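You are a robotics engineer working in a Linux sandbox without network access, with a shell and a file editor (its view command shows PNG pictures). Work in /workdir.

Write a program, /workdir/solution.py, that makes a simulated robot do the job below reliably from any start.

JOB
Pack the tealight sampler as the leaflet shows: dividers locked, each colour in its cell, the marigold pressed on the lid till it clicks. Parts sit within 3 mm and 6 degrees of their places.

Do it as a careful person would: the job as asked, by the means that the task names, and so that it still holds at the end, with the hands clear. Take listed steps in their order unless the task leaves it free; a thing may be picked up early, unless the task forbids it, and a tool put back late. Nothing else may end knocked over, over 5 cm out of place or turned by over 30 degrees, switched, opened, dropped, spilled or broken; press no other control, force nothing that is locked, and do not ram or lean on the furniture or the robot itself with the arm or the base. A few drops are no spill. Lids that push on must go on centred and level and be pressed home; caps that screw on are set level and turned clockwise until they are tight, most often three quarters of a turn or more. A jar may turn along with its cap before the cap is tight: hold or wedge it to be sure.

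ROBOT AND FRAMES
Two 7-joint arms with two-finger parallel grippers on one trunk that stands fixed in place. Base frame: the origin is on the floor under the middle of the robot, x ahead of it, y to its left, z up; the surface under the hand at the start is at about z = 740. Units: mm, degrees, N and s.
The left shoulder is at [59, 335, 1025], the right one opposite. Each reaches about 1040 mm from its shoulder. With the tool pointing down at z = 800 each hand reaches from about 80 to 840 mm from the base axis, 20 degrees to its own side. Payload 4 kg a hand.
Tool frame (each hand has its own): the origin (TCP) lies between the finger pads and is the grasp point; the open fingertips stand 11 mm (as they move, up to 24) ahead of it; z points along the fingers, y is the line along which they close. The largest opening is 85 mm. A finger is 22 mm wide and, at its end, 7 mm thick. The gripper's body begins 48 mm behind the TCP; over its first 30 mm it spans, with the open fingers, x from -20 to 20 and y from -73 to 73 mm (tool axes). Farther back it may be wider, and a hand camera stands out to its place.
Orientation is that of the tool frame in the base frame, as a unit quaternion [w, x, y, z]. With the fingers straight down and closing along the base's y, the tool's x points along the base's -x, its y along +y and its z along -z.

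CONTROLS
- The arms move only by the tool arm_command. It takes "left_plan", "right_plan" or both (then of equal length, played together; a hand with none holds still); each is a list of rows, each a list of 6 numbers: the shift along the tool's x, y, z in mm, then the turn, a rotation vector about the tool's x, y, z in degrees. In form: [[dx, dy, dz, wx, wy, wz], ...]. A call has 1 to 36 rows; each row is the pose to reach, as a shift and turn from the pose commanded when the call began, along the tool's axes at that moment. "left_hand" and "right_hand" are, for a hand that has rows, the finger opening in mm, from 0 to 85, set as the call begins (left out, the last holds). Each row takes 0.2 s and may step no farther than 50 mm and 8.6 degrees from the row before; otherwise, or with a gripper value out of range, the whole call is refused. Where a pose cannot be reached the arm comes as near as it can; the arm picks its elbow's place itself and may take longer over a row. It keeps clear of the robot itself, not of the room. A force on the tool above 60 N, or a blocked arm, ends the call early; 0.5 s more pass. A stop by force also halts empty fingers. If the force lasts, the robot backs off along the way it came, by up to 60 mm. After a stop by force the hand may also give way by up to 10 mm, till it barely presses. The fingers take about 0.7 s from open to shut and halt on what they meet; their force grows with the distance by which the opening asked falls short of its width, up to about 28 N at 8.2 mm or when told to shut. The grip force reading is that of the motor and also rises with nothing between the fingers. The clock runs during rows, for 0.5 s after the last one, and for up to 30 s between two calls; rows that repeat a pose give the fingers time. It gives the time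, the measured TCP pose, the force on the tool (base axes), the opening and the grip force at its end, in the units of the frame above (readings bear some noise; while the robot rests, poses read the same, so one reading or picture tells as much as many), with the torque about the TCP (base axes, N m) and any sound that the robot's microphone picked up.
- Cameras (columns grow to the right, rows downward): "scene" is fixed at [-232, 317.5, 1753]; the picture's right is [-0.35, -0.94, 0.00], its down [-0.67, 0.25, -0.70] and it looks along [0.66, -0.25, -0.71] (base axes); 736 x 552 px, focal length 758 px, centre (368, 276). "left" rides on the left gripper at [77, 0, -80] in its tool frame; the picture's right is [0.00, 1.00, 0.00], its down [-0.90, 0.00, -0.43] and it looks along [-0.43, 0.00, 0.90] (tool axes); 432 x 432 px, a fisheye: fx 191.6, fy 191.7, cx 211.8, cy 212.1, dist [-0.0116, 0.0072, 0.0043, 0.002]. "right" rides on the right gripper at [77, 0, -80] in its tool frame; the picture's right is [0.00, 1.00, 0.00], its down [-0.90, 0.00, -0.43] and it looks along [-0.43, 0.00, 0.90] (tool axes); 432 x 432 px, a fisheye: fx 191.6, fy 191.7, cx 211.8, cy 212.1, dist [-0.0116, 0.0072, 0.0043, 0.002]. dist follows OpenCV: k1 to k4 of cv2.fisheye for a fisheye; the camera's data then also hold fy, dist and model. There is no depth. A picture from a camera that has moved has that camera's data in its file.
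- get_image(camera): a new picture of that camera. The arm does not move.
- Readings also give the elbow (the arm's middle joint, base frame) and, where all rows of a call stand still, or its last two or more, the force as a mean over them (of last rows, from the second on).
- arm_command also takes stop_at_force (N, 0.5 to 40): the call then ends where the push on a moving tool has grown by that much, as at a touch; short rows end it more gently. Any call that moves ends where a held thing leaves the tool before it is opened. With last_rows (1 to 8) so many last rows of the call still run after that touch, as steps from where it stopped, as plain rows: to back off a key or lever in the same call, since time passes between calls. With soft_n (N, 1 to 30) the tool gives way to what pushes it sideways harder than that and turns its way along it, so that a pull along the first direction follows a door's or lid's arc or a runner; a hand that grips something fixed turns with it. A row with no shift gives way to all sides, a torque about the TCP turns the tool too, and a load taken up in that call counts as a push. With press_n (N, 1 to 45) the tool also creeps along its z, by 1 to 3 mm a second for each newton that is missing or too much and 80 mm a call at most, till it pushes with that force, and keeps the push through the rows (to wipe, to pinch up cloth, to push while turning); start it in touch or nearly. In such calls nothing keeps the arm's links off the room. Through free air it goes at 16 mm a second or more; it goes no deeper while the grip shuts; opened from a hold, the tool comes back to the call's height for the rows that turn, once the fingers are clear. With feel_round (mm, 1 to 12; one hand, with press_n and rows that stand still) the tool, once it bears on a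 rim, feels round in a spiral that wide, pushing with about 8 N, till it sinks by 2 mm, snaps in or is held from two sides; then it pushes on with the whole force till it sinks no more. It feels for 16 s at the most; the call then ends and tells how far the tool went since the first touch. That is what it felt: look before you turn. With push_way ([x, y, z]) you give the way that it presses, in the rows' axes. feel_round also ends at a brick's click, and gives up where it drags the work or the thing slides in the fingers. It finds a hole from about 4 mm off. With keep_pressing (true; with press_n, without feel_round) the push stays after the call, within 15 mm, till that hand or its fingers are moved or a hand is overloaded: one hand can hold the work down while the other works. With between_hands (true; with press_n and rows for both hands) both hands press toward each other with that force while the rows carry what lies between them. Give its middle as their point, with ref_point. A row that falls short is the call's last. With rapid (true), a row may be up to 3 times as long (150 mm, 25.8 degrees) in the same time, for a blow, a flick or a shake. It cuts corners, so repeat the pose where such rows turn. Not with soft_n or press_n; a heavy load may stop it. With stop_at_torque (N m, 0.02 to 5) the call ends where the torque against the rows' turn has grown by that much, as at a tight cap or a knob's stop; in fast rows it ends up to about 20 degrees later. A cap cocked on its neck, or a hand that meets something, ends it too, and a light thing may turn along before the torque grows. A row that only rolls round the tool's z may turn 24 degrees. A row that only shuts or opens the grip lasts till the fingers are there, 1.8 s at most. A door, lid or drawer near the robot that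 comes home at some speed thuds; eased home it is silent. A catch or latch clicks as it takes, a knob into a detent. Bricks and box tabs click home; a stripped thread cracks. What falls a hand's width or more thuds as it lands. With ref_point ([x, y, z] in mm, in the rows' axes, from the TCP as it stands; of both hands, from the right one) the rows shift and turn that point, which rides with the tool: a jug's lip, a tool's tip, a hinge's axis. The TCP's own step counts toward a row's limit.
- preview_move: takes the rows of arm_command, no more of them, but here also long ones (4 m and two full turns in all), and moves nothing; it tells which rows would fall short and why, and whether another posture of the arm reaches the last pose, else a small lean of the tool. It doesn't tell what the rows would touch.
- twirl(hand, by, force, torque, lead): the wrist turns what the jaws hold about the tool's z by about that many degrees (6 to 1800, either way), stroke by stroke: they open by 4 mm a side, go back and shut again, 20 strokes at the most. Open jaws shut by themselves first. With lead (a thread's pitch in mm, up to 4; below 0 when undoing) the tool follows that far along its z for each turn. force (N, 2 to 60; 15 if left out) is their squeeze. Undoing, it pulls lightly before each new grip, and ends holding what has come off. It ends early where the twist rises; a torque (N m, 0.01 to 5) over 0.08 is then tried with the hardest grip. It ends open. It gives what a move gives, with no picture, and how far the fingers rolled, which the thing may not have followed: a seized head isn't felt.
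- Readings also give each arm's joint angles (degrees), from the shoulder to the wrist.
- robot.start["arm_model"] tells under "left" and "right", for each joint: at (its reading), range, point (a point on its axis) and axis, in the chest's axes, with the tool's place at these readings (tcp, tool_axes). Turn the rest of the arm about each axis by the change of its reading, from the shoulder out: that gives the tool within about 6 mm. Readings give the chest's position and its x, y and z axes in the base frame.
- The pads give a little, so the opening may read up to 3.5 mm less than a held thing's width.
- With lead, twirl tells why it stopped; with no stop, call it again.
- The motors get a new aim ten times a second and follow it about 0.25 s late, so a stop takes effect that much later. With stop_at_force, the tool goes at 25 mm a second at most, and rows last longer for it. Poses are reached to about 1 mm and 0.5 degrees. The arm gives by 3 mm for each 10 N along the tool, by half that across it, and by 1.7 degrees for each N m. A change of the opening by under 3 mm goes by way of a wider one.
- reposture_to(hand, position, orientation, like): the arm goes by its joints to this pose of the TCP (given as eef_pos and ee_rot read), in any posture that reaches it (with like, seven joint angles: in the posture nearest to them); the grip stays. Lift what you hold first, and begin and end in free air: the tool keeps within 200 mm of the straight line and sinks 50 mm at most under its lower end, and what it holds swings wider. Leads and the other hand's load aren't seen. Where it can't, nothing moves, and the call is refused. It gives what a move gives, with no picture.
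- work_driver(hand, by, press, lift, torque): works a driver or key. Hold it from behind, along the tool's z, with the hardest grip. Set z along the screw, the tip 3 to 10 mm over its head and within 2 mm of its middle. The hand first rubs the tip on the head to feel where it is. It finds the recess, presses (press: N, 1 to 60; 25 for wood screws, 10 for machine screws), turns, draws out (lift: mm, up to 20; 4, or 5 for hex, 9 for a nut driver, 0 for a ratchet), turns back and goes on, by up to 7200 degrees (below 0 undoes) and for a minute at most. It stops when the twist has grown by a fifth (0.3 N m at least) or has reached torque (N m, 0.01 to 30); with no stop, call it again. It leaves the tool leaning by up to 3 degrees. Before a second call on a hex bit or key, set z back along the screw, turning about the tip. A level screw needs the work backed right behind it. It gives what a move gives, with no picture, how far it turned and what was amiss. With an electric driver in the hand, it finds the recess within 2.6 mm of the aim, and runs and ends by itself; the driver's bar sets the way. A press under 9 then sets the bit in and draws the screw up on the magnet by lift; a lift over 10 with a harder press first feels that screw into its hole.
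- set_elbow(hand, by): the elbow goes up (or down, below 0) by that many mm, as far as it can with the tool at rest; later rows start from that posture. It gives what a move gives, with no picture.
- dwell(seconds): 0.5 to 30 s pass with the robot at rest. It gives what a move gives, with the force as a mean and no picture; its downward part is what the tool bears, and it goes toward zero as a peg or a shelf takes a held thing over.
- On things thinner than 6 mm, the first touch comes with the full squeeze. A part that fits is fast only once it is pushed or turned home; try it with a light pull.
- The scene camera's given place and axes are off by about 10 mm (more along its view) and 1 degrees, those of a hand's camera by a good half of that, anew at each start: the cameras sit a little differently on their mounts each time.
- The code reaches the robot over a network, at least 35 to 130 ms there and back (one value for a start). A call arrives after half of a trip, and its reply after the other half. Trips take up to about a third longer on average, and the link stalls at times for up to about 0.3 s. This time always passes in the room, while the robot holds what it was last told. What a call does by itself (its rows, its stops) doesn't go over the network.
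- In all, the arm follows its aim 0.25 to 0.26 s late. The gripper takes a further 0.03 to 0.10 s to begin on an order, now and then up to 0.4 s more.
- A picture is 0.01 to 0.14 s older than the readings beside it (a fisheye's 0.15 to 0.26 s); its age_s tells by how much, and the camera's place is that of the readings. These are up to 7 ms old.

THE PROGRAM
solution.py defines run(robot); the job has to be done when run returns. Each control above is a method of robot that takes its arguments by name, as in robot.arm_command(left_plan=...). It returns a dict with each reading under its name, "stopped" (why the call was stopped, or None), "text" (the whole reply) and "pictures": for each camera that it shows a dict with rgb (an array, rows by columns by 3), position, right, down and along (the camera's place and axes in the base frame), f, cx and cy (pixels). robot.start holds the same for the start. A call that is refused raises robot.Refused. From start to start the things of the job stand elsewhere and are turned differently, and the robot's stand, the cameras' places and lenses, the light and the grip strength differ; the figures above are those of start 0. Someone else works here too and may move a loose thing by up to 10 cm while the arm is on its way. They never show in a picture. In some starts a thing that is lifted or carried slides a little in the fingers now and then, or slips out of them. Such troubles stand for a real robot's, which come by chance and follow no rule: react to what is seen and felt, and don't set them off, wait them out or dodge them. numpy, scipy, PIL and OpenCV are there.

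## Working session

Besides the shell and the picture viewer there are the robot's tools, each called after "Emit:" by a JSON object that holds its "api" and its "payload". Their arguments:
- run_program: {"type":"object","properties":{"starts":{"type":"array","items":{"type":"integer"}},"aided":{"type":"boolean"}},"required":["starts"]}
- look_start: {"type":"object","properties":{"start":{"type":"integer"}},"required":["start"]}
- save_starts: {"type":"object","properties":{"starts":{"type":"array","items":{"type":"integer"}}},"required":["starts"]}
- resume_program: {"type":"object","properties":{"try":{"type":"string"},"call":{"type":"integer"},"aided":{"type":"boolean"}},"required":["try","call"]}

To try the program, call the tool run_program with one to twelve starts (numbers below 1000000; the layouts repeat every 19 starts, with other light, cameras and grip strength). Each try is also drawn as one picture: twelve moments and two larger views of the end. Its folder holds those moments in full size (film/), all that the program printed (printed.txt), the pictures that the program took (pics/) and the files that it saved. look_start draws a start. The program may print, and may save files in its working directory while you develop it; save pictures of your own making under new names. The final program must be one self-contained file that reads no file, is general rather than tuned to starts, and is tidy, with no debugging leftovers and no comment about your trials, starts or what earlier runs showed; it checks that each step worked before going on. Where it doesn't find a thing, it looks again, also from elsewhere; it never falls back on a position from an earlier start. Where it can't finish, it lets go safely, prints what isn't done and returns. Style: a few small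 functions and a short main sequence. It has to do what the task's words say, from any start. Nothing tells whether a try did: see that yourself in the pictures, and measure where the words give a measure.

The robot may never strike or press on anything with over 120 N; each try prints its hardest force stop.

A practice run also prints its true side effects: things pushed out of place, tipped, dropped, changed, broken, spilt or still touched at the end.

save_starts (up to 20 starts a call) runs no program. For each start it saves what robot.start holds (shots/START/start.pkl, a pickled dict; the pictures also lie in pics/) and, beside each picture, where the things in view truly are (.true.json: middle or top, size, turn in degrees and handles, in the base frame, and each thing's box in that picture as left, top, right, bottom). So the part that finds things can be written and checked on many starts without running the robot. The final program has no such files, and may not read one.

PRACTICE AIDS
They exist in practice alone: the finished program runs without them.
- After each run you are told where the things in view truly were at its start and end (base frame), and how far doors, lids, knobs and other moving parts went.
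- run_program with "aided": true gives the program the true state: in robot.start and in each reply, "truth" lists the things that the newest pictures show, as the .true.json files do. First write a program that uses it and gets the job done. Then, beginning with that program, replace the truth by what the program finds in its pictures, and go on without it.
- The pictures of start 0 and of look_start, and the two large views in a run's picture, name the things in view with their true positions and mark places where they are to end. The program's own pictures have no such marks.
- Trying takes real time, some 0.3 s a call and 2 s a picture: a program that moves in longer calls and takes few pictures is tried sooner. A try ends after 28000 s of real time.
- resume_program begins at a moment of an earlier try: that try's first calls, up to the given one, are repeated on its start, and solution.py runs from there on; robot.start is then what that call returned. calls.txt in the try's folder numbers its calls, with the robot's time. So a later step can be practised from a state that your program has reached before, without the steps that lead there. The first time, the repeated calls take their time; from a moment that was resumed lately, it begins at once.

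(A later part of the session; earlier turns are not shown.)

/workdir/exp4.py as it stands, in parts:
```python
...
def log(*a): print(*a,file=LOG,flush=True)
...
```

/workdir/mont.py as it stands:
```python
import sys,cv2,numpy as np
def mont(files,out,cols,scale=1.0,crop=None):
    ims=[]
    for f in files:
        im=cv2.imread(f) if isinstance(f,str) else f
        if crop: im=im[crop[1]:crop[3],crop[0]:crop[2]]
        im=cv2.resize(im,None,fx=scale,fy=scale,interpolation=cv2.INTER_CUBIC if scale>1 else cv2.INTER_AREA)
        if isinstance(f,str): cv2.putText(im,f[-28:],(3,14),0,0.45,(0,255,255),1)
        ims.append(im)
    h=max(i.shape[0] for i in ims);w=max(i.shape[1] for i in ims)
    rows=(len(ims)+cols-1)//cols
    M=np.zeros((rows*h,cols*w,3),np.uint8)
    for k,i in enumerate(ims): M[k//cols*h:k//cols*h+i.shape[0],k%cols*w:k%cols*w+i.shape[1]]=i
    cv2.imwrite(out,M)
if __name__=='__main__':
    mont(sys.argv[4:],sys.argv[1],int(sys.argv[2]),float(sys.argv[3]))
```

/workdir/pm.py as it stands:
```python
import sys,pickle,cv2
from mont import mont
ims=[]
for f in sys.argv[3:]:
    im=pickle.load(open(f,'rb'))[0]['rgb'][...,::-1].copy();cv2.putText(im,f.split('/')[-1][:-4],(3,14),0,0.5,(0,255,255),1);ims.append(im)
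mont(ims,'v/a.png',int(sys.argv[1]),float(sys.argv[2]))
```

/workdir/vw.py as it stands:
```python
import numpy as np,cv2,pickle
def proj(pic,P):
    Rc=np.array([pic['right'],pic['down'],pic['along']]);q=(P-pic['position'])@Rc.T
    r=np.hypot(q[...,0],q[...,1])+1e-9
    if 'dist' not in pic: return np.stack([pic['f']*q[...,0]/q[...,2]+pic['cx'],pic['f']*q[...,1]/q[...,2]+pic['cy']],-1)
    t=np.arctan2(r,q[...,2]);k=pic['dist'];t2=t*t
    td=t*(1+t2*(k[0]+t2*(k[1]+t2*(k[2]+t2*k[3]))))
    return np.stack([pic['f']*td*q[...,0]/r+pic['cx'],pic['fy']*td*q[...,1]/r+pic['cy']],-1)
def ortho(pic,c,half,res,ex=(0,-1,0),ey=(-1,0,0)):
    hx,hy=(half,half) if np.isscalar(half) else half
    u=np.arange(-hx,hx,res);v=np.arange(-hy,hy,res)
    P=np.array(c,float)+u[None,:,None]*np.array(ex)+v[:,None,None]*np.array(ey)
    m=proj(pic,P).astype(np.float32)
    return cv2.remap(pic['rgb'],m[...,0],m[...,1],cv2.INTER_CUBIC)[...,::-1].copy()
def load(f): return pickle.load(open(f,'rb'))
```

View /workdir/v/a.png

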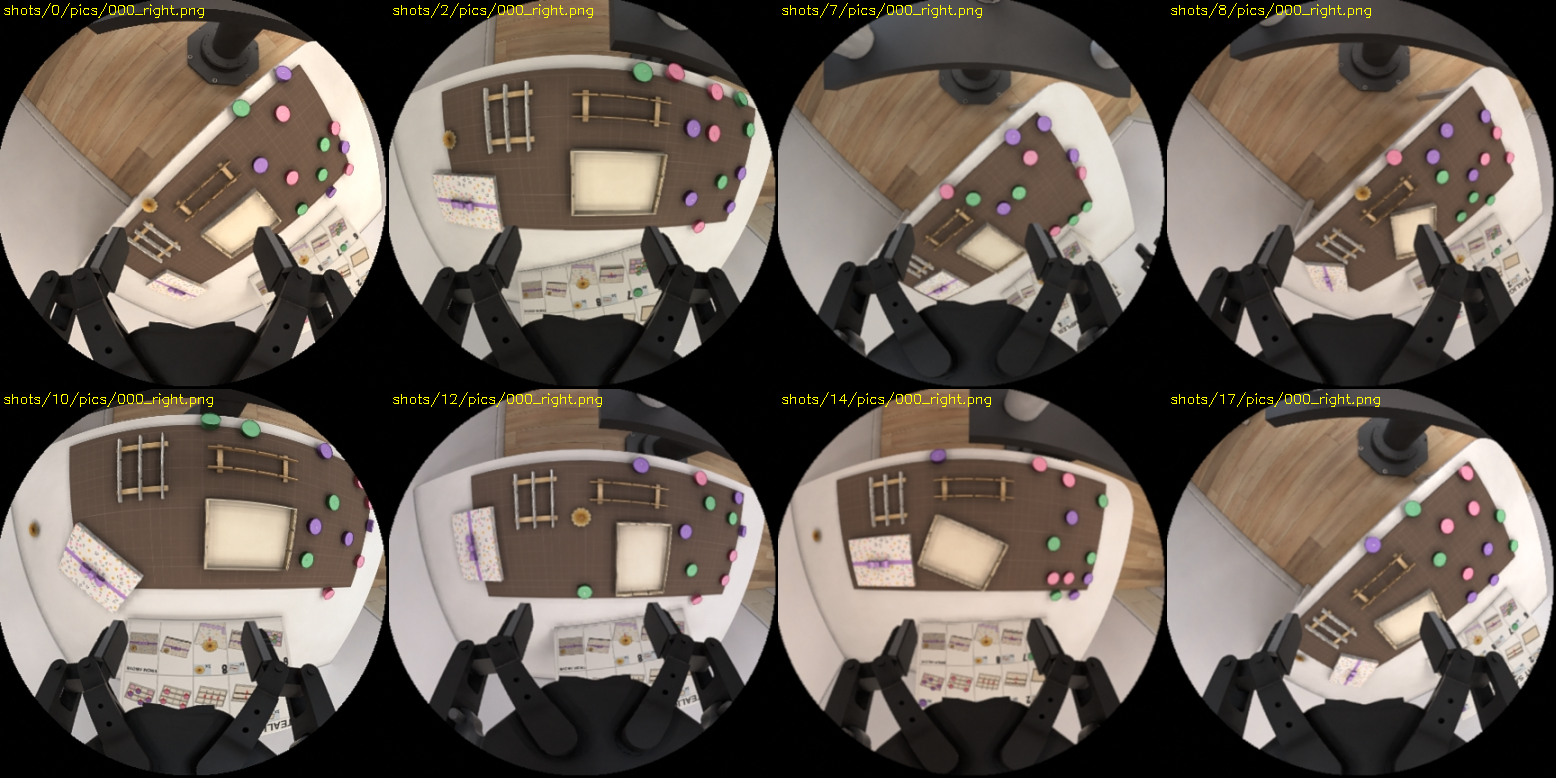

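```bash
cd /workdir; python3 - <<'EOF'
import pickle
s=pickle.load(open('shots/6/start.pkl','rb'))
m=s['arm_model']['right']
print(m.keys() if isinstance(m,dict) else type(m))
for k,v in m.items(): print(k,v)
print({k:v for k,v in s['pictures']['right'].items() if k!='rgb'})
for i in range(19):
    s=pickle.load(open(f'shots/{i}/start.pkl','rb'))
    print(i,s['left_eef_pos'],s['right_eef_pos'],s['chest position'],s['right_joint angles'])
EOF
ls pics start0/pics runs
```

```text
dict_keys(['at', 'range', 'point', 'axis', 'slides', 'tcp', 'tool_axes'])
at [-52.99, -5.71, -22.26, 102.29, -2.18, 83.0, -148.88]
range [[-175.0, 175.0], [-126.0, 126.0], [-175.0, 175.0], [2.0, 145.0], [-175.0, 175.0], [-117.0, 117.0], [-175.0, 175.0]]
point [[60.0, -330.0, -128.4], [55.7, -333.2, 0.0], [38.0, -320.4, 209.3], [28.7, -298.2, 418.4], [209.1, -399.6, 392.8], [299.2, -453.7, 379.9], [299.3, -453.6, 212.4]]
axis [[0.0, 0.0, 1.0], [0.7985, 0.6019, 0.0], [0.0599, -0.0794, -0.995], [0.5122, 0.8581, -0.0377], [-0.8499, 0.5126, 0.1219], [0.5165, 0.8563, 0.0001], [0.0, -0.0001, 1.0]]
slides [False, False, False, False, False, False, False]
tcp [299.3, -453.5, 70.4]
tool_axes [[-1.0, -0.0004, 0.0], [-0.0004, 1.0, 0.0001], [0.0, 0.0001, -1.0]]
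{'position': array([ 222.6, -452.4, 1174.8]), 'right': array([ 7.e-04,  1.e+00, -9.e-04]), 'down': array([ 9.029e-01, -2.000e-04,  4.299e-01]), 'along': array([ 0.4299, -0.0012, -0.9029]), 'f': 191.6, 'cx': 211.8, 'cy': 212.1, 'fy': 191.7, 'dist': array([-0.0116,  0.0072,  0.0043,  0.002 ]), 'model': 'fisheye', 'age_s': 0.236}
0 [503.4, 204.3, 1020.4] [501.8, -209.4, 1047.7] [-0.1, -0.1, 1024.9] [-19.6, 31.7, -59.7, 79.0, 27.2, 84.2, 141.1]
1 [373.0, -48.6, 1018.1] [484.8, -502.6, 1043.1] [0.0, -0.1, 1024.7] [6.3, 24.2, 43.9, 82.1, -16.7, 80.4, -142.1]
2 [374.3, -37.2, 1013.5] [395.7, -526.5, 994.9] [-0.1, -0.1, 1024.6] [-2.7, 15.3, 35.6, 101.0, -9.6, 66.7, -138.9]
3 [453.0, -78.9, 1033.3] [405.0, -581.2, 1097.3] [0.2, -0.1, 1024.9] [-12.8, 16.6, 32.9, 79.5, -8.9, 86.5, -134.9]
4 [453.4, -76.9, 1086.2] [424.6, -461.4, 1097.8] [-0.0, 0.0, 1024.8] [10.2, 11.0, 37.9, 86.6, -6.8, 84.7, -152.2]
5 [537.8, -78.2, 1007.8] [342.5, -487.4, 993.4] [-0.0, 0.0, 1024.8] [-3.7, 5.6, 28.4, 111.6, -3.0, 63.5, -146.7]
6 [375.8, -17.5, 1023.8] [299.6, -453.4, 1095.2] [-0.1, 0.2, 1024.8] [-53.0, -5.7, -22.3, 102.3, -2.2, 83.0, -148.9]
7 [503.6, 373.8, 999.2] [373.2, -44.9, 1064.2] [0.0, -0.2, 1024.7] [37.0, 16.0, -6.9, 84.3, 1.8, 79.7, 136.0]
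8 [516.7, 396.9, 1033.7] [443.4, -120.5, 1077.9] [0.0, -0.2, 1025.0] [9.4, 19.6, -27.8, 79.2, 9.0, 83.4, 143.2]
9 [529.6, 121.6, 1018.6] [490.5, -233.6, 1020.3] [0.1, 0.1, 1024.6] [-19.2, 26.8, -48.6, 86.2, 20.4, 76.2, 148.7]
10 [461.6, 286.9, 1065.3] [528.5, -125.8, 1005.0] [0.2, 0.1, 1024.7] [1.6, 34.6, -39.4, 74.0, 21.5, 78.7, 140.1]
11 [447.0, 108.5, 1082.1] [418.8, -190.1, 1078.2] [0.1, 0.0, 1024.9] [-23.2, 19.2, -61.2, 87.8, 16.8, 83.0, 141.3]
12 [375.0, -31.7, 1007.7] [457.3, -503.3, 1057.1] [-0.0, -0.1, 1024.8] [9.5, 20.8, 48.2, 85.0, -15.5, 81.1, -140.8]
13 [373.8, -42.6, 1050.9] [404.8, -481.2, 1097.7] [-0.2, -0.0, 1024.7] [9.9, 9.6, 41.1, 88.5, -6.3, 84.3, -148.6]
14 [455.0, -65.7, 1067.2] [426.7, -459.7, 1084.4] [-0.1, -0.1, 1024.9] [22.6, 13.7, 54.5, 88.9, -11.2, 83.1, -147.5]
15 [452.9, -79.6, 1082.1] [469.0, -597.1, 1048.0] [-0.1, 0.0, 1024.7] [-16.0, 26.1, 28.3, 74.7, -12.1, 82.2, -136.5]
16 [438.3, 139.2, 1067.4] [488.0, -239.3, 1054.8] [-0.0, 0.0, 1024.9] [-26.9, 30.2, -64.2, 81.9, 27.1, 84.5, 143.3]
17 [510.7, 186.1, 1021.0] [491.1, -232.4, 1065.4] [-0.1, 0.1, 1024.9] [-19.3, 25.5, -50.4, 79.6, 19.5, 83.9, 149.7]
18 [375.9, -15.7, 1050.3] [347.9, -532.8, 1019.8] [-0.1, -0.1, 1024.8] [-14.0, 7.9, 24.6, 103.6, -3.5, 69.2, -140.3]
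pics:

runs:
002_start6
003_start6
004_start6
005_start6
006_start14
006_start4
006_start6
007_start6
008_start6
009_start6
010_start6
011_start6

start0/pics:
000_left.json
000_left.png
000_right.json
000_right.png
000_scene.json
000_scene.png
```

```bash
cd /workdir; cat exp1.py; sed -n 1,80p exp2.py; ls runs/006_start6 runs/006_start6/pics | head -40
```

```text
LOG=open('log.txt','w')
def log(*a): print(*a,file=LOG,flush=True)
def st(a,tag):
    extra={k:v for k,v in a.r.items() if k not in BASE}
    log(tag,a.p,'F',a.F,'T',a.T,'gap',a.gap,a.r['right_grip_force'],'|',(a.r['stopped'] or '')[:90],extra or '',[l for l in a.r['text'].split('\n') if 'sound' in l or 'heard' in l or 'click' in l])
def precise(a,p,R):
    a.go(p,R,hold=1)
    for i in range(3):
        e=a.err(p,R)
        if abs(e[:2]).max()<.35 and abs(e[3:]).max()<.2:break
        a.go(a.p-e[:3]*.6,rot(e[3:],-.6)@a.R,hold=1)
    log('   err',i,a.err(p,R))
def run(robot):
    global BASE
    a=Arm(robot)
    a.reposture([400,-400,900],down(-60));BASE=set(a.r)
    tray=np.array([453.9,-398.9,0]);ty=-90.15
    jobs=[([324,-399,0],-90,[22.2,0,0],ty),([284,-399,0],-90,[-22.2,0,0],ty),([319,-572,0],0,[0,45.3,0],ty+90),([319,-614,0],0,[0,0,0],ty+90),([319,-656,0],0,[0,-45.3,0],ty+90)]
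    for k,(c,yaw,off,yaw2) in enumerate(jobs):
        lean=12 if k<2 else 0
        c=np.array(c,float)+UP*760;R=down(yaw,lean);p=c+UP*11*np.sin(np.radians(lean))-24*R[:,2]
        a.go(p+UP*50,R,grip=16,hold=1);a.snap(f'd{k}a')
        precise(a,p+UP*15,R);a.go(p,step=5,stop_at_force=5);st(a,'down')
        a.go(a.p,grip=0,hold=2);st(a,'shut');rel=a.R.T@(c-a.p);Rrel=a.R.T@rz(yaw)
        a.go(a.p+UP*45,step=10,hold=1);st(a,'up');a.snap(f'd{k}b')
        R=rz(yaw2)@Rrel.T;p=tray+off+UP*758.5-R@rel
        a.go(p+UP*45,R);precise(a,p+UP*22,R);a.snap(f'd{k}c')
        a.go(a.p-UP*28,step=2,stop_at_force=4);st(a,'ins');log('    vs home',a.err(p,R));a.snap(f'd{k}d')
        a.go(a.p-UP*10,step=1,stop_at_force=12);st(a,'press');log('    vs home',a.err(p,R))
        a.go(a.p,grip=12,hold=1);st(a,'open');a.go(a.p+UP*60,hold=1);a.snap(f'd{k}e')
    p,R=view(tray+UP*769,-10,10,150,15);a.go(p,R,grip=85,hold=2);a.snap('e')
LOG=open('log.txt','w')
def log(*a): print(*a,file=LOG,flush=True)
def st(a,tag):
    extra={k:v for k,v in a.r.items() if not k.startswith(('left_','right_','right j','stopped','text','clock','chest','pictures'))}
    log(tag,a.p,'F',a.F,'gap',a.gap,a.r['right_grip_force'],'|',(a.r['stopped'] or '')[:45],extra or '')
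def precise(a,p,R):
    a.go(p,R,hold=1)
    for i in range(2):
        e=a.err(p,R)
        if abs(e[:2]).max()<.35 and abs(e[3:]).max()<.2:break
        a.go(a.p-e[:3]*.6,rot(e[3:],-.6)@a.R,hold=1)
def run(robot):
    a=Arm(robot)
    tray=np.array([453.9,-398.9,0]);ty=-90.15
    for k,(c,cell,depth) in enumerate([([393,-249,0],[44.4,22.5,0],6),([506,-236,0],[44.4,67.5,0],4)]):
        R=down(0);p=np.array(c)+UP*(763-depth+22.8)
        a.go(p+UP*50,R,grip=52,hold=1);a.snap(f't{k}a');precise(a,p+UP*15,R);a.go(p,step=5,stop_at_force=5)
        a.go(a.p,grip=32,hold=2);st(a,'shut');a.go(a.p+UP*45,step=15,hold=1);st(a,'up');a.snap(f't{k}b')
        p=tray+cell+UP*(769+22.8)
        a.go(p+UP*30);precise(a,p+UP*15,R);a.go(p-UP*6,step=3,stop_at_force=3);st(a,'in');a.snap(f't{k}c')
        a.go(a.p,grip=44,hold=1);st(a,'open');a.go(a.p+UP*50,hold=1);a.snap(f't{k}d')
    # lid, leaning 45 and 15 off
    c=np.array([484.5,-653.9,763.]);R=down(-75,45);p=c+UP*(4+11*.707)-24*R[:,2]
    a.go([450,-560,870],down(-60,20));a.go(p+UP*50,R,grip=50,hold=1);a.snap('la');a.go(p,step=5,stop_at_force=5);st(a,'lid down');a.snap('lb')
    a.go(a.p,grip=0,hold=4);st(a,'shut');a.go(a.p+UP*40,step=10,hold=1);st(a,'up');a.snap('lc')
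    a.go(a.p-UP*45,rz(-15)@a.R,step=3,stop_at_force=3);st(a,'back');a.go(a.p,grip=50,hold=2);a.go(a.p+UP*60);
    p,R=view(c,-70,10,150,15);a.go(p,R,grip=85,hold=2);a.snap('ld')
runs/006_start6:
cal0.pkl
cal1.pkl
cal2.pkl
cal3.pkl
cal4.pkl
cal5.pkl
cal6.pkl
cal7.pkl
calls.txt
film
film.png
pics
printed.txt
solution.py

runs/006_start6/pics:
000_left.json
000_left.png
000_right.json
000_right.png
000_scene.json
000_scene.png
009_right.json
009_right.png
016_right.json
016_right.png
023_right.json
023_right.png
030_right.json
030_right.png
037_right.json
037_right.png
044_right.json
044_right.png
051_right.json
051_right.png
058_right.json
058_right.png
```

Emit:
{"api": "look_start", "payload": {"start": 8}}

```text
clock: 0.0
left_eef_pos: [516.7, 396.9, 1033.7]
left_ee_rot: [0.0, 0.0, 1.0, -0.001]
left_force: [-0.6, 0.4, -0.1]
left_ft_torque: [0.01, 0.02, -0.04]
left_finger_gap: 85.0
left_grip_force: 0.2
left_joint angles: [26.1, 27.9, 55.5, 83.0, -23.0, 81.1, -150.2]
left_elbow: [243.6, 250.0, 1396.5]
right_eef_pos: [443.4, -120.5, 1077.9]
right_ee_rot: [0.0, 0.0, 1.0, 0.0]
right_force: [-0.8, -0.2, -0.1]
right_ft_torque: [0.0, -0.01, 0.03]
right_finger_gap: 85.2
right_grip_force: 0.1
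right_joint angles: [9.4, 19.6, -27.8, 79.2, 9.0, 83.4, 143.2]
right_elbow: [196.8, -314.0, 1422.3]
chest position: [0.0, -0.2, 1025.0]
chest axes: [[1.0, 0.0, 0.0], [0.0, 1.0, 0.0], [0.0, 0.0, 1.0]]
pictures: runs/012_start8/pics/000_scene.png, runs/012_start8/pics/000_right.png, runs/012_start8/pics/000_left.png
```

View /workdir/runs/012_start8/pics/000_scene.png

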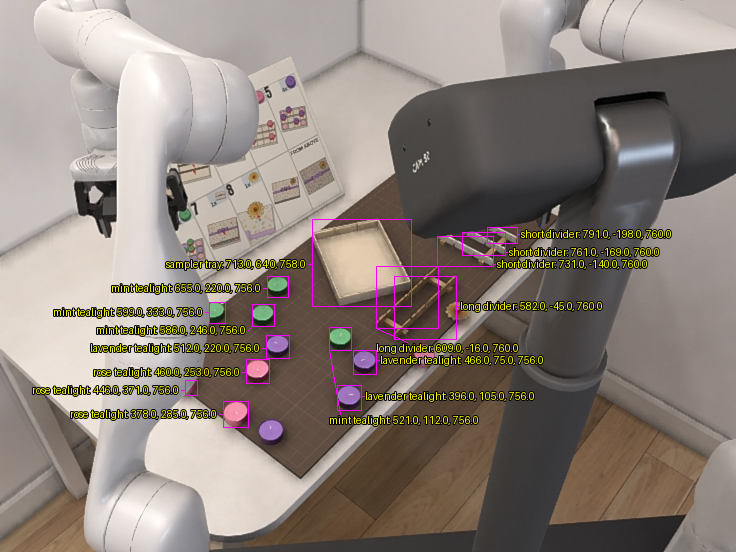

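```bash
cd /workdir; ls runs/007_start6/*.pkl runs/008_start6/*.pkl runs/009_start6/*.pkl | xargs -n1 basename | tr '\n' ' '; python3 pm.py 4 1 runs/007_start6/d1a.pkl runs/007_start6/d0b.pkl runs/007_start6/d3a.pkl runs/007_start6/d3b.pkl runs/007_start6/d3c.pkl runs/008_start6/t0a.pkl runs/008_start6/t1c.pkl runs/008_start6/lc.pkl
```

```text
d0a.pkl d0b.pkl d0c.pkl d0d.pkl d0e.pkl d1a.pkl d1b.pkl d1c.pkl d1d.pkl d1e.pkl d2a.pkl d2b.pkl d2c.pkl d2d.pkl d2e.pkl d3a.pkl d3b.pkl d3c.pkl d3d.pkl d3e.pkl d4a.pkl d4b.pkl d4c.pkl d4d.pkl d4e.pkl e.pkl la.pkl lb.pkl lc.pkl ld.pkl t0a.pkl t0b.pkl t0c.pkl t0d.pkl t1a.pkl t1b.pkl t1c.pkl t1d.pkl la.pkl lb.pkl lc.pkl ld.pkl ma.pkl mb.pkl mc.pkl md.pkl me.pkl mf.pkl 
```

View /workdir/v/a.png

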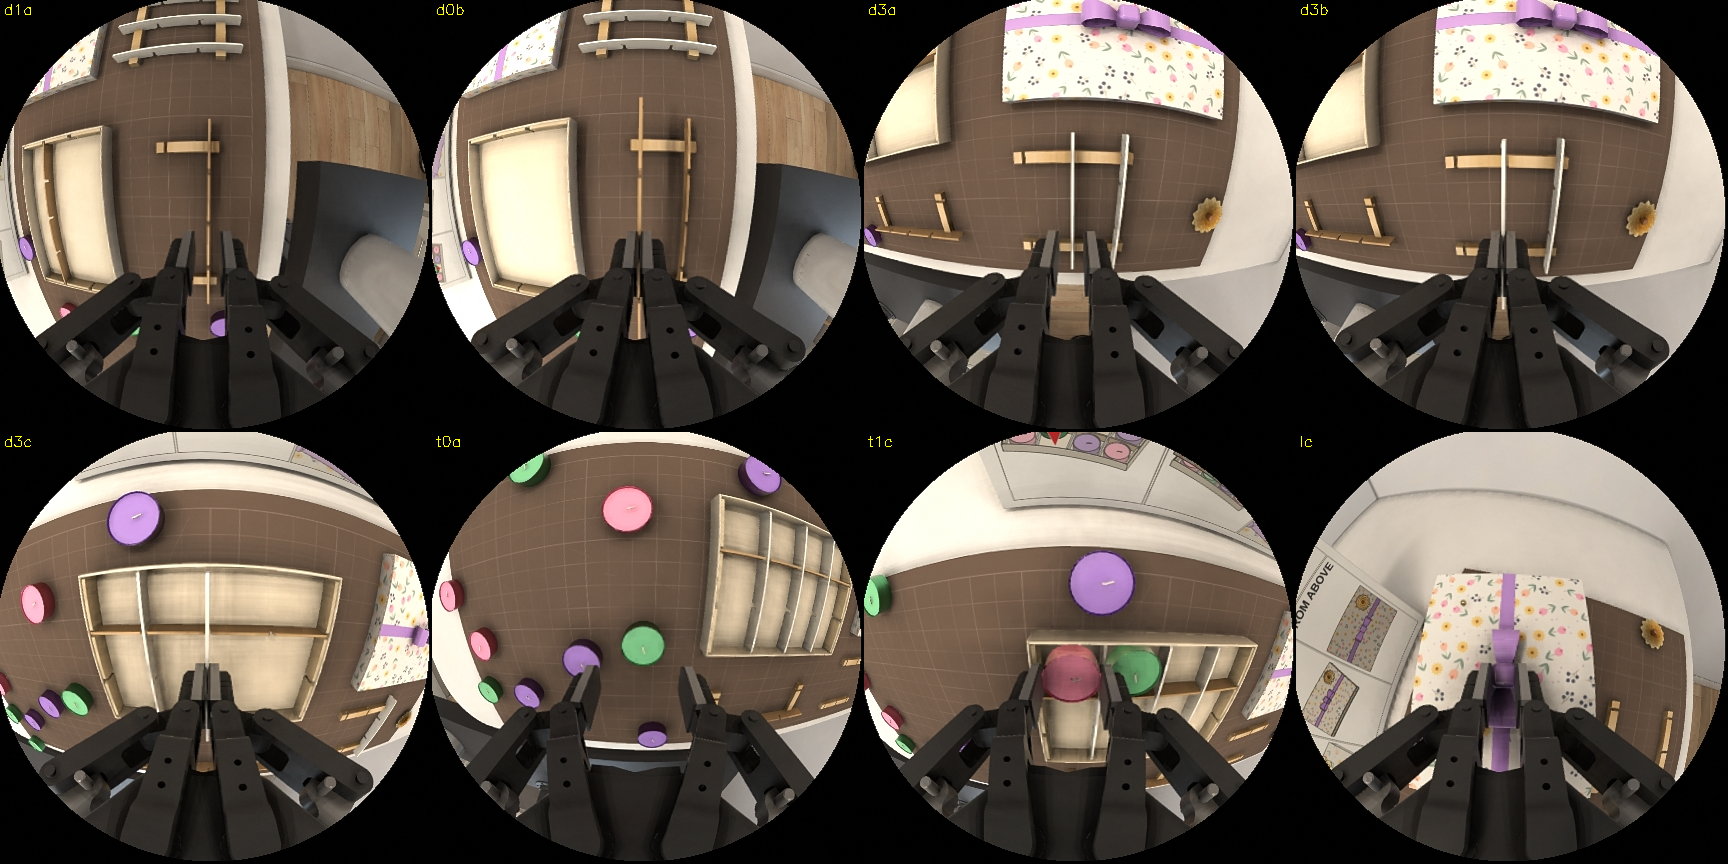

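```bash
cd /workdir; cat > col.py <<'EOF'
import json,glob,pickle,numpy as np,cv2
from vw import proj
np.set_printoptions(precision=2,suppress=True,linewidth=200)
D={}
for s in range(19):
    st=pickle.load(open(f'shots/{s}/start.pkl','rb'))
    for cam in ('left','right'):
        pic=st['pictures'][cam];d=json.load(open(f'shots/{s}/pics/000_{cam}.true.json'));L=d if isinstance(d,list) else d.get('things',d)
        im=cv2.GaussianBlur(pic['rgb'].astype(np.float32),(0,0),1)
        for t in L:
            c=np.array(t['centre'],float)
            if 'divider' in t['name']:
                if 'long' in t['name'] : 
                    a=np.radians(t['yaw']);c=c+20*np.array([-np.sin(a),np.cos(a),0]);c[2]=748;n='mat'
                else: continue
            else: n=t['name'][:4];c[2]=762 if n!='samp' else 751
            u=proj(pic,c)
            if np.hypot(*(u-212))>175 or u[1]>225:continue
            v=im[int(u[1]+.5),int(u[0]+.5)]
            D.setdefault(n,[]).append([np.log((v[0]+10)/(v[1]+10)),np.log((v[2]+10)/(v[1]+10)),v.mean()])
for n,v in D.items():
    v=np.array(v);print(n,len(v));print(np.percentile(v,[2,10,50,90,98],axis=0).T)
EOF
python3 col.py
```

```text
mat 58
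[[  0.15   0.18   0.2    0.23   0.25]
 [ -0.21  -0.19  -0.16  -0.13  -0.11]
 [ 49.45  60.75  73.11  86.69 134.26]]
rose 67
[[  0.31   0.34   0.41   0.47   0.51]
 [  0.07   0.09   0.12   0.16   0.17]
 [148.97 169.6  195.24 210.35 214.43]]
lave 75
[[  0.13   0.24   0.27   0.31   0.33]
 [  0.12   0.34   0.4    0.45   0.46]
 [122.43 141.03 170.13 196.33 222.21]]
mint 99
[[ -0.43  -0.41  -0.35  -0.28  -0.07]
 [ -0.35  -0.33  -0.31  -0.26  -0.02]
 [117.81 135.2  161.15 188.52 240.58]]
samp 21
[[  0.     0.     0.06   0.1    0.11]
 [ -0.18  -0.15  -0.14  -0.08  -0.02]
 [204.81 214.5  224.62 245.05 252.85]]
```

```bash
cd /workdir; cat runs/010_start6/log.txt; df -h . | tail -1; nproc
```

```text
m touch 0 [ 311.3 -761.3  787.8] F [-0.1  0.   0.4] gap 0.0 20.0 | stopped in row 7 (right hand): the force on t 
m touch 60 [ 311.1 -762.9  767.1] F [-0.2  0.2  0.9] gap 61.0 0.1 | stopped in row 21 (right hand): the force on  
m touch 44 [ 311.3 -763.7  770. ] F [0.  0.7 1.5] gap 44.1 0.2 |  
m touch 34 [ 310.7 -762.3  771.9] F [ 0.2 -0.3  1.1] gap 40.7 24.9 | stopped in row 17 (right hand): the force on  
m touch 24 [ 310.5 -762.9  771.7] F [0.  0.7 0.9] gap 40.7 24.7 | stopped in row 17 (right hand): the force on  
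m touch 14 [ 310.9 -762.3  771.8] F [ 0.9 -0.3 -0.2] gap 40.7 25.0 | stopped in row 18 (right hand): the force on  
shut [ 311.3 -762.4  772.8] F [ 0.  -0.3 -0.6] gap 40.7 25.4 |  
up [ 311.4 -763.   843.1] F [-0.3  0.2 -0.7] gap 40.7 24.9 |  
[-0.46 -0.48 10.2   0.22 -0.06 -0.02]
press3 [ 495.3 -461.5  798.8] F [-0.2  0.3  0.8] gap 40.7 25.7 | stopped in row 10 (right hand): the force on  
[-0.36 -0.78  3.5   0.22 -0.06 -0.02]
press5 [ 495.4 -461.4  798.7] F [0.7 0.2 0. ] gap 40.7 25.1 | stopped in row 5 (right hand): the force on t 
[-0.26 -0.68  3.4   0.22 -0.06 -0.02]
press10 [ 495.7 -461.5  798.6] F [0.  0.3 1.5] gap 40.7 25.0 | stopped in row 7 (right hand): the force on t 
[ 0.04 -0.78  3.3   0.22 -0.06 -0.02]
press20 [ 497.7 -461.8  796.6] F [-1.8 -0.9 16.8] gap 40.7 25.8 |  
[ 2.04 -1.08  1.3  -0.04 -0.58 -0.02]
/dev/vda        252G  1.6G   80G   2% /
2
```

```bash
mkdir -p /workdir/src; cd /workdir/src; cat > a_base.py <<'EOF'
"""Packs the tealight sampler with the right arm, finding all things with its hand camera.

Poses are 4x4 matrices in the base frame (mm, degrees). A thing's pose is that of the middle of
its top face, with x along its length and z up.
"""
from dataclasses import dataclass
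from typing import Callable, Optional

import cv2
import numpy as np
from numpy.linalg import inv, norm
from scipy import ndimage
from scipy.spatial.transform import Rotation

TABLE_TOP, MAT_TOP = 740.0, 748.0


class Trouble(Exception):
    """A step did not work out."""


# ---------------------------------------------------------------- poses

def frame(position=(0, 0, 0), turn=(0, 0, 0)):
    """Pose(s) from a position and a rotation vector."""
    position, turn = np.broadcast_arrays(np.asarray(position, float), np.asarray(turn, float))
    pose = np.tile(np.eye(4), position.shape[:-1] + (1, 1))
    pose[..., :3, :3] = Rotation.from_rotvec(turn.copy(), degrees=True).as_matrix()
    pose[..., :3, 3] = position
    return pose


def shift(x=0.0, y=0.0, z=0.0):
    return frame((x, y, z))


def spin(angle):
    return frame(turn=np.multiply.outer(angle, (0, 0, 1)))


def pitch(angle):
    return frame(turn=np.multiply.outer(angle, (0, 1, 0)))


def apply(pose, points):
    return points @ np.swapaxes(pose[..., :3, :3], -1, -2) + pose[..., None, :3, 3]


def as_row(pose):
    return np.r_[pose[:3, 3], Rotation.from_matrix(pose[:3, :3]).as_rotvec(degrees=True)]


def bearing(vector):
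    return np.degrees(np.arctan2(vector[..., 1], vector[..., 0]))


def tilt(pose):
    return np.degrees(np.arccos(min(pose[2, 2], 1.0)))


def apart(a, b):
    return norm(a[:2, 3] - b[:2, 3])


def level(pose, height=None):
    return shift(*pose[:2, 3], pose[2, 3] if height is None else height) @ spin(bearing(pose[:, 0]))

EOF
cat > b_shapes.py <<'EOF'

# ---------------------------------------------------------------- the things of the job

def light(rgb):
    return rgb.mean(-1) / 255


def dark(rgb):
    return -light(rgb)


def hue(angle, floor=0.0):
    """A tone that grows with the strength of one hue, whatever the exposure."""
    axes = spin(angle)[:2, :2]

    def tone(rgb):
        colour = np.log((rgb[..., ::2] + 10) / (rgb[..., 1:2] + 10)) @ axes
        return np.clip(colour[..., 0] - np.abs(colour[..., 1]) - floor, 0, 0.4)
    return tone


@dataclass(frozen=True)
class Shape:
    """An upright box or disc whose tone is higher than that around it."""
    name: str
    length: float
    width: float
    height: float
    tone: Callable
    disc: bool = False
    wall: Optional[float] = None  # how far down the outline is seen on sides that face the camera

    def outline(self):
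        """Points round the top face and their outward normals."""
        if self.disc:
            normals = spin(np.arange(0, 360, 7.5))[:, :3, 0]
            return normals * self.length / 2, normals
        half = np.array([self.length, self.width, 0]) / 2
        normals = np.repeat([[0, 1, 0], [1, 0, 0], [0, -1, 0], [-1, 0, 0]], 20, axis=0)
        along = np.tile(np.linspace(-1, 1, 20), 4)[:, None] * np.abs(normals[:, [1, 0, 2]])
        return normals * half + along * np.maximum(half - 4, 0), normals

    def outside(self, points):
        """How far points, given in the thing's own frame, lie beyond its outline."""
        if self.disc:
            return np.hypot(points[..., 0], points[..., 1]) - self.length / 2
        return np.maximum(np.abs(points[..., 0]) - self.length / 2,
                          np.abs(points[..., 1]) - self.width / 2)


MAT = Shape("mat", 760, 340, 8, dark)
TRAY = Shape("tray", 187.5, 136.6, 21, light)
LID = Shape("lid", 193.6, 142.6, 15, light)
RIBBON = Shape("ribbon", 193.6, 12, 0, hue(56), wall=0)
LONG = Shape("long divider", 183, 2, 16, light, wall=0)
SHORT = Shape("short divider", 132, 2, 16, light, wall=0)
ROSE = Shape("rose tealight", 38, 38, 15, hue(16), disc=True, wall=15)
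LAVENDER = Shape("lavender tealight", 38, 38, 15, hue(56), disc=True, wall=15)
MINT = Shape("mint tealight", 38, 38, 15, hue(-138), disc=True, wall=15)
MARIGOLD = Shape("marigold", 41, 41, 7, hue(-68, 0.3), disc=True, wall=0)

EOF
cat > c_vision.py <<'EOF'

# ---------------------------------------------------------------- pictures

CAMERA = np.array([77.0, 0.0, -80.0])
LENS_SLACK = np.array([6, 6, 6, 1, 1, 1, 1.0])


def fingertip(opening):
    """How far the fingertips stand ahead of the TCP."""
    return np.interp(opening, (0, 20, 38, 60, 85), (23.9, 24.3, 22.8, 18.9, 11.1))


class View:
    """A picture of the hand camera. lens corrects its place, its axes and its focal length."""

    def __init__(self, picture, tool, opening, lens):
        self.picture, self.tool, self.opening, self.lens = picture, tool, opening, lens
        self.eye = np.asarray(picture["position"], float)
        self.axes = np.array([picture["right"], picture["down"], picture["along"]], float)
        self.rgb = picture["rgb"].astype(np.float32)

    def project(self, points, lens=None):
        lens, pic = self.lens if lens is None else lens, self.picture
        ray = ((points - self.eye) @ self.axes.T - lens[:3]) @ frame(turn=lens[3:6])[:3, :3]
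        aside = np.hypot(ray[..., 0], ray[..., 1]) + 1e-9
        angle = np.arctan2(aside, ray[..., 2])
        radius = angle * np.polyval(np.r_[pic["dist"][::-1], 1], angle ** 2) * (1 + lens[6] / 100)
        return ray[..., :2] * (radius / aside)[..., None] * (pic["f"], pic["fy"]) + (pic["cx"], pic["cy"])

    def sees(self, points):
        """Which points are in the picture and not behind the gripper."""
        eye = CAMERA + self.lens[:3] @ self.axes @ self.tool[:3, :3]
        ray = apply(inv(self.tool), points) - eye
        seen = norm(self.project(points) - (self.picture["cx"], self.picture["cy"]), axis=-1) < 205
        for face in (13, -13):
            share = (face - eye[0]) / np.minimum(ray[..., 0], -1e-6)
            y, z = eye[1] + share * ray[..., 1], eye[2] + share * ray[..., 2]
            beside = (np.abs(y) > self.opening / 2 - 2) & (z < fingertip(self.opening) + 3)
            seen &= (share > 1) | ~(beside | (z < -36))
        return seen

    def sample(self, pixels):
        pixels = pixels.astype(np.float32)
        rgb = cv2.remap(self.rgb, pixels[..., 0], pixels[..., 1], cv2.INTER_CUBIC)
        return np.maximum(rgb, 0)

    def edges(self, shape, pose, lens, reach):
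        """Outline points that should show, and the edge found across each, within reach px."""
        points, normals = shape.outline()
        facing = ((apply(inv(pose), self.eye[None]) - points) * normals).sum(1) > 0
        points[facing, 2] -= shape.wall or 0
        keep = self.sees(apply(pose, points)) & (~facing | (shape.wall is not None))
        points, normals = points[keep], normals[keep]
        if not keep.any():
            return points, np.zeros((0, 2)), np.zeros((0, 2)), np.zeros(0, bool)
        pixels = self.project(apply(pose, points), lens)
        along = self.project(apply(pose, points + np.cross((0, 0, 1), normals)), lens) - pixels
        across = along[:, ::-1] * (-1, 1) / norm(along, axis=1, keepdims=True)
        steps = np.arange(-reach - 1, reach + 1.01, 0.125)
        profile = shape.tone(self.sample(pixels[:, None] + across[:, None] * steps[:, None]))
        drop = -8 * ndimage.gaussian_filter1d(profile, 5, axis=1, order=1, mode="nearest")[:, 8:-8]
        best = (drop * (1 - 0.5 * (steps[8:-8] / reach) ** 2)).argmax(1)
        return points, pixels + across * steps[8 + best, None], across, drop.max(1) > 0.02


def fit(shape, pose, views, slack, reaches=(10, 5, 3, 2, 2), calibrate=False):
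    """Lays a shape's outline on the edges in the views.

    slack tells how far the pose may be off, along and about its own axes.
    Gives the pose and the share of the outline that met an edge.
    """
    sigma, lens = np.r_[slack, LENS_SLACK * calibrate], views[0].lens
    parts = (shape, RIBBON) if shape is LID else (shape,)

    def state(scaled):
        change = np.zeros(13)
        change[sigma > 0] = scaled * sigma[sigma > 0]
        return pose @ frame(change[:3], change[3:6]), lens + change[6:]

    def misses(scaled):
        moved, corrected = state(scaled)
        return np.concatenate([((view.project(apply(moved, points), corrected) - pixels) * across).sum(1)
                               for view, points, pixels, across, _ in matches])

    scaled = np.zeros(np.count_nonzero(sigma))
    unit = np.eye(len(scaled))
    for reach in reaches:
        matches = [(view, *view.edges(part, *state(scaled), reach)) for view in views for part in parts]
        found = np.concatenate([match[-1] for match in matches])
        if found.sum() < 10:
            return pose, 0.0
        for _ in range(3):
            miss = misses(scaled)
            slopes = np.array([misses(scaled + 0.01 * axis) - miss for axis in unit]) / 0.01
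            weighted = slopes * found / (1 + (4 * miss / reach) ** 2)
            scaled -= np.linalg.solve(weighted @ slopes.T + unit, weighted @ miss + scaled)
    quality = np.mean(found & (np.abs(misses(scaled)) < 1))
    moved, lens[:] = state(scaled)
    return moved, quality


def plan_view(views, grid, tone):
    """The tone at each point of a level grid, blended from the views that see it best."""
    total, weights = np.zeros(grid.shape[:2]), np.zeros(grid.shape[:2])
    for view in views:
        seen = ndimage.uniform_filter(view.sees(grid).astype(float), 9, mode="nearest")
        weight = np.maximum(2 * seen - 1, 0) ** 2 * (300 / norm(grid - view.eye, axis=-1)) ** 8
        total += weight * tone(view.sample(view.project(grid)))
        weights += weight
    seen = weights > 1e-9
    values = total / np.maximum(weights, 1e-9)
    return np.where(seen, values, np.median(values[seen]) if seen.any() else 0).astype(np.float32)


def stencil(shape, yaw, step, rows):
    """Weights that compare a shape, or parallel rows of it, with a band round it."""
    count = int((np.hypot(shape.length, shape.width + np.ptp(rows)) / 2 + 20) / step)
    points = level_grid(np.eye(4), count * step, step) @ spin(yaw)[:3, :3]
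    outside = np.min([shape.outside(points - (0, row, 0)) for row in rows], axis=0) / step
    inner = np.clip(0.5 - outside, 0, 1) * (outside > -12)
    band = np.clip(2.5 - np.abs(outside - 3), 0, 1)
    return (inner / inner.sum() - band / band.sum()).astype(np.float32)


def level_grid(middle, reach, step):
    steps = np.arange(-reach, reach + step / 2, step)
    return middle[:3, 3] + np.stack(np.broadcast_arrays(steps[:, None], steps[None], 0), -1)


def search(shape, views, middle, reach, allowed=None, count=1, rows=(0,)):
    """The best level matches of a shape round a place, as (contrast, pose), best first."""
    step = max(2, shape.width / 40)
    grid = level_grid(middle, reach + shape.length / 2, step)
    tone = plan_view(views, grid, shape.tone)
    yaws = [0] if shape.disc else np.arange(0, 180, 2)
    best, best_yaw = np.full(tone.shape, -1.0), np.zeros(tone.shape)
    for yaw in yaws:
        score = cv2.filter2D(tone, -1, stencil(shape, yaw, step, rows), borderType=cv2.BORDER_REPLICATE)
        best_yaw[score > best] = yaw
        best = np.maximum(best, score)
    best[norm(grid - middle[:3, 3], axis=-1) > reach] = -1
    if allowed:
        best[~allowed(grid)] = -1
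    matches = []
    for _ in range(count):
        peak = np.unravel_index(best.argmax(), best.shape)
        matches.append((best[peak], shift(*grid[peak]) @ spin(best_yaw[peak])))
        best[norm(grid - grid[peak], axis=-1) < 30] = -1
    return matches

EOF
cd ..; cat > dev.py <<'EOF'
import glob,pickle,json,time,sys,os
for f in ('a_base','b_shapes','c_vision'): exec(open(f'/workdir/src/{f}.py').read())
np.set_printoptions(precision=2,suppress=True,linewidth=200)
from mont import mont
def toolpose(r):
    T=np.eye(4);T[:3,3]=r['right_eef_pos'];T[:3,:3]=Rotation.from_quat(r['right_ee_rot'],scalar_first=True).as_matrix();return T
def startview(s):
    st=pickle.load(open(f'shots/{s}/start.pkl','rb'));return View(st['pictures']['right'],toolpose(st),85,np.zeros(7))
def truth(s):
    T={}
    for f in glob.glob(f'shots/{s}/pics/*.true.json'):
        d=json.load(open(f))
        for t in (d if isinstance(d,list) else d.get('things',d)): T[(t['name'],tuple(t['centre']))]=t
    return list(T.values())
def pklview(f,gap,lens):
    pic,(p,R),tr=pickle.load(open(f,'rb'));T=np.eye(4);T[:3,3]=p;T[:3,:3]=R;return View(pic,T,gap,lens)
def draw(im,view,shape,pose,col=(0,0,255),k=1):
    P,N=shape.outline();u=view.project(apply(pose,P))
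    for p in u: cv2.circle(im,(int((p[0]+.5)*k),int((p[1]+.5)*k)),1,col,-1)
def bgr(view,k=1):
    return cv2.resize(view.picture['rgb'][...,::-1].copy(),None,fx=k,fy=k,interpolation=cv2.INTER_CUBIC)
def xyy(T): return np.r_[T[:3,3],bearing(T[:,0]),tilt(T)]
EOF
cat > t1.py <<'EOF'
from dev import *
ims=[]
for s in range(19):
    v=startview(s);t0=time.time()
    (c,T),=search(MAT,[v],shift(550,-200,748),400)
    T2,q=fit(MAT,T,[v],(10,10,0,0,0,3))
    print(s,'%.2f'%c,xyy(T),xyy(T2),'%.2f %.1fs'%(q,time.time()-t0))
    im=bgr(v);draw(im,v,MAT,T);ims.append(im)
mont(ims,'v/a.png',5,0.75)
EOF
python3 t1.py
```

```text
0 0.27 [662.5 -87.5 748.  134.    0. ] [670.36 -84.63 748.   135.14   0.  ] 0.69 0.7s
1 0.34 [ 407.5 -461.5  748.    88.     0. ] [ 400.67 -461.13  748.     89.54    0.  ] 0.79 0.7s
2 0.22 [ 407.5 -444.5  748.    90.     0. ] [ 398.06 -459.01  748.     89.99    0.  ] 0.58 0.7s
3 0.28 [ 458.5 -453.   748.    90.     0. ] [ 447.18 -451.6   748.     89.63    0.  ] 0.79 0.7s
4 0.27 [ 509.5 -385.   748.    90.     0. ] [ 501.51 -389.18  748.     89.89    0.  ] 0.86 0.8s
5 0.24 [ 407.5 -453.   748.    90.     0. ] [ 397.01 -458.74  748.     90.28    0.  ] 0.57 0.7s
6 0.25 [ 399. -402.  748.   90.    0.] [ 400.44 -410.71  748.     89.44    0.  ] 0.60 0.8s
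7 0.19 [662.5 -28.  748.  134.    0. ] [668.53 -35.51 748.   134.84   0.  ] 0.89 0.7s
8 0.28 [645.5  48.5 748.  136.    0. ] [647.63  38.59 748.   135.87   0.  ] 0.63 0.6s
9 0.24 [654.  -87.5 748.  134.    0. ] [656.2  -78.65 748.   134.06   0.  ] 0.64 0.6s
10 0.34 [467.   -2.5 748.   90.    0. ] [461.74 -13.87 748.    89.52   0.  ] 0.47 0.6s
11 0.18 [662.5 -87.5 748.  136.    0. ] [676.84 -85.64 748.   135.08   0.  ] 0.71 0.6s
12 0.29 [ 450. -385.  748.   90.    0.] [ 448.39 -390.78  748.     90.2     0.  ] 0.74 0.8s
13 0.36 [ 407.5 -444.5  748.    90.     0. ] [ 393.64 -439.25  748.     89.41    0.  ] 0.51 0.8s
14 0.33 [ 416. -453.  748.   90.    0.] [ 411.17 -453.67  748.     89.59    0.  ] 0.72 0.8s
15 0.32 [ 450. -453.  748.   92.    0.] [ 450.31 -462.2   748.     90.26    0.  ] 0.68 0.7s
16 0.27 [662.5 -96.  748.  136.    0. ] [665.12 -99.69 748.   135.46   0.  ] 0.68 0.7s
17 0.28 [671. -96. 748. 136.   0.] [667.15 -94.93 748.   135.32   0.  ] 0.66 0.7s
18 0.27 [ 458.5 -461.5  748.    90.     0. ] [ 459.36 -464.06  748.     90.41    0.  ] 0.62 0.7s
```

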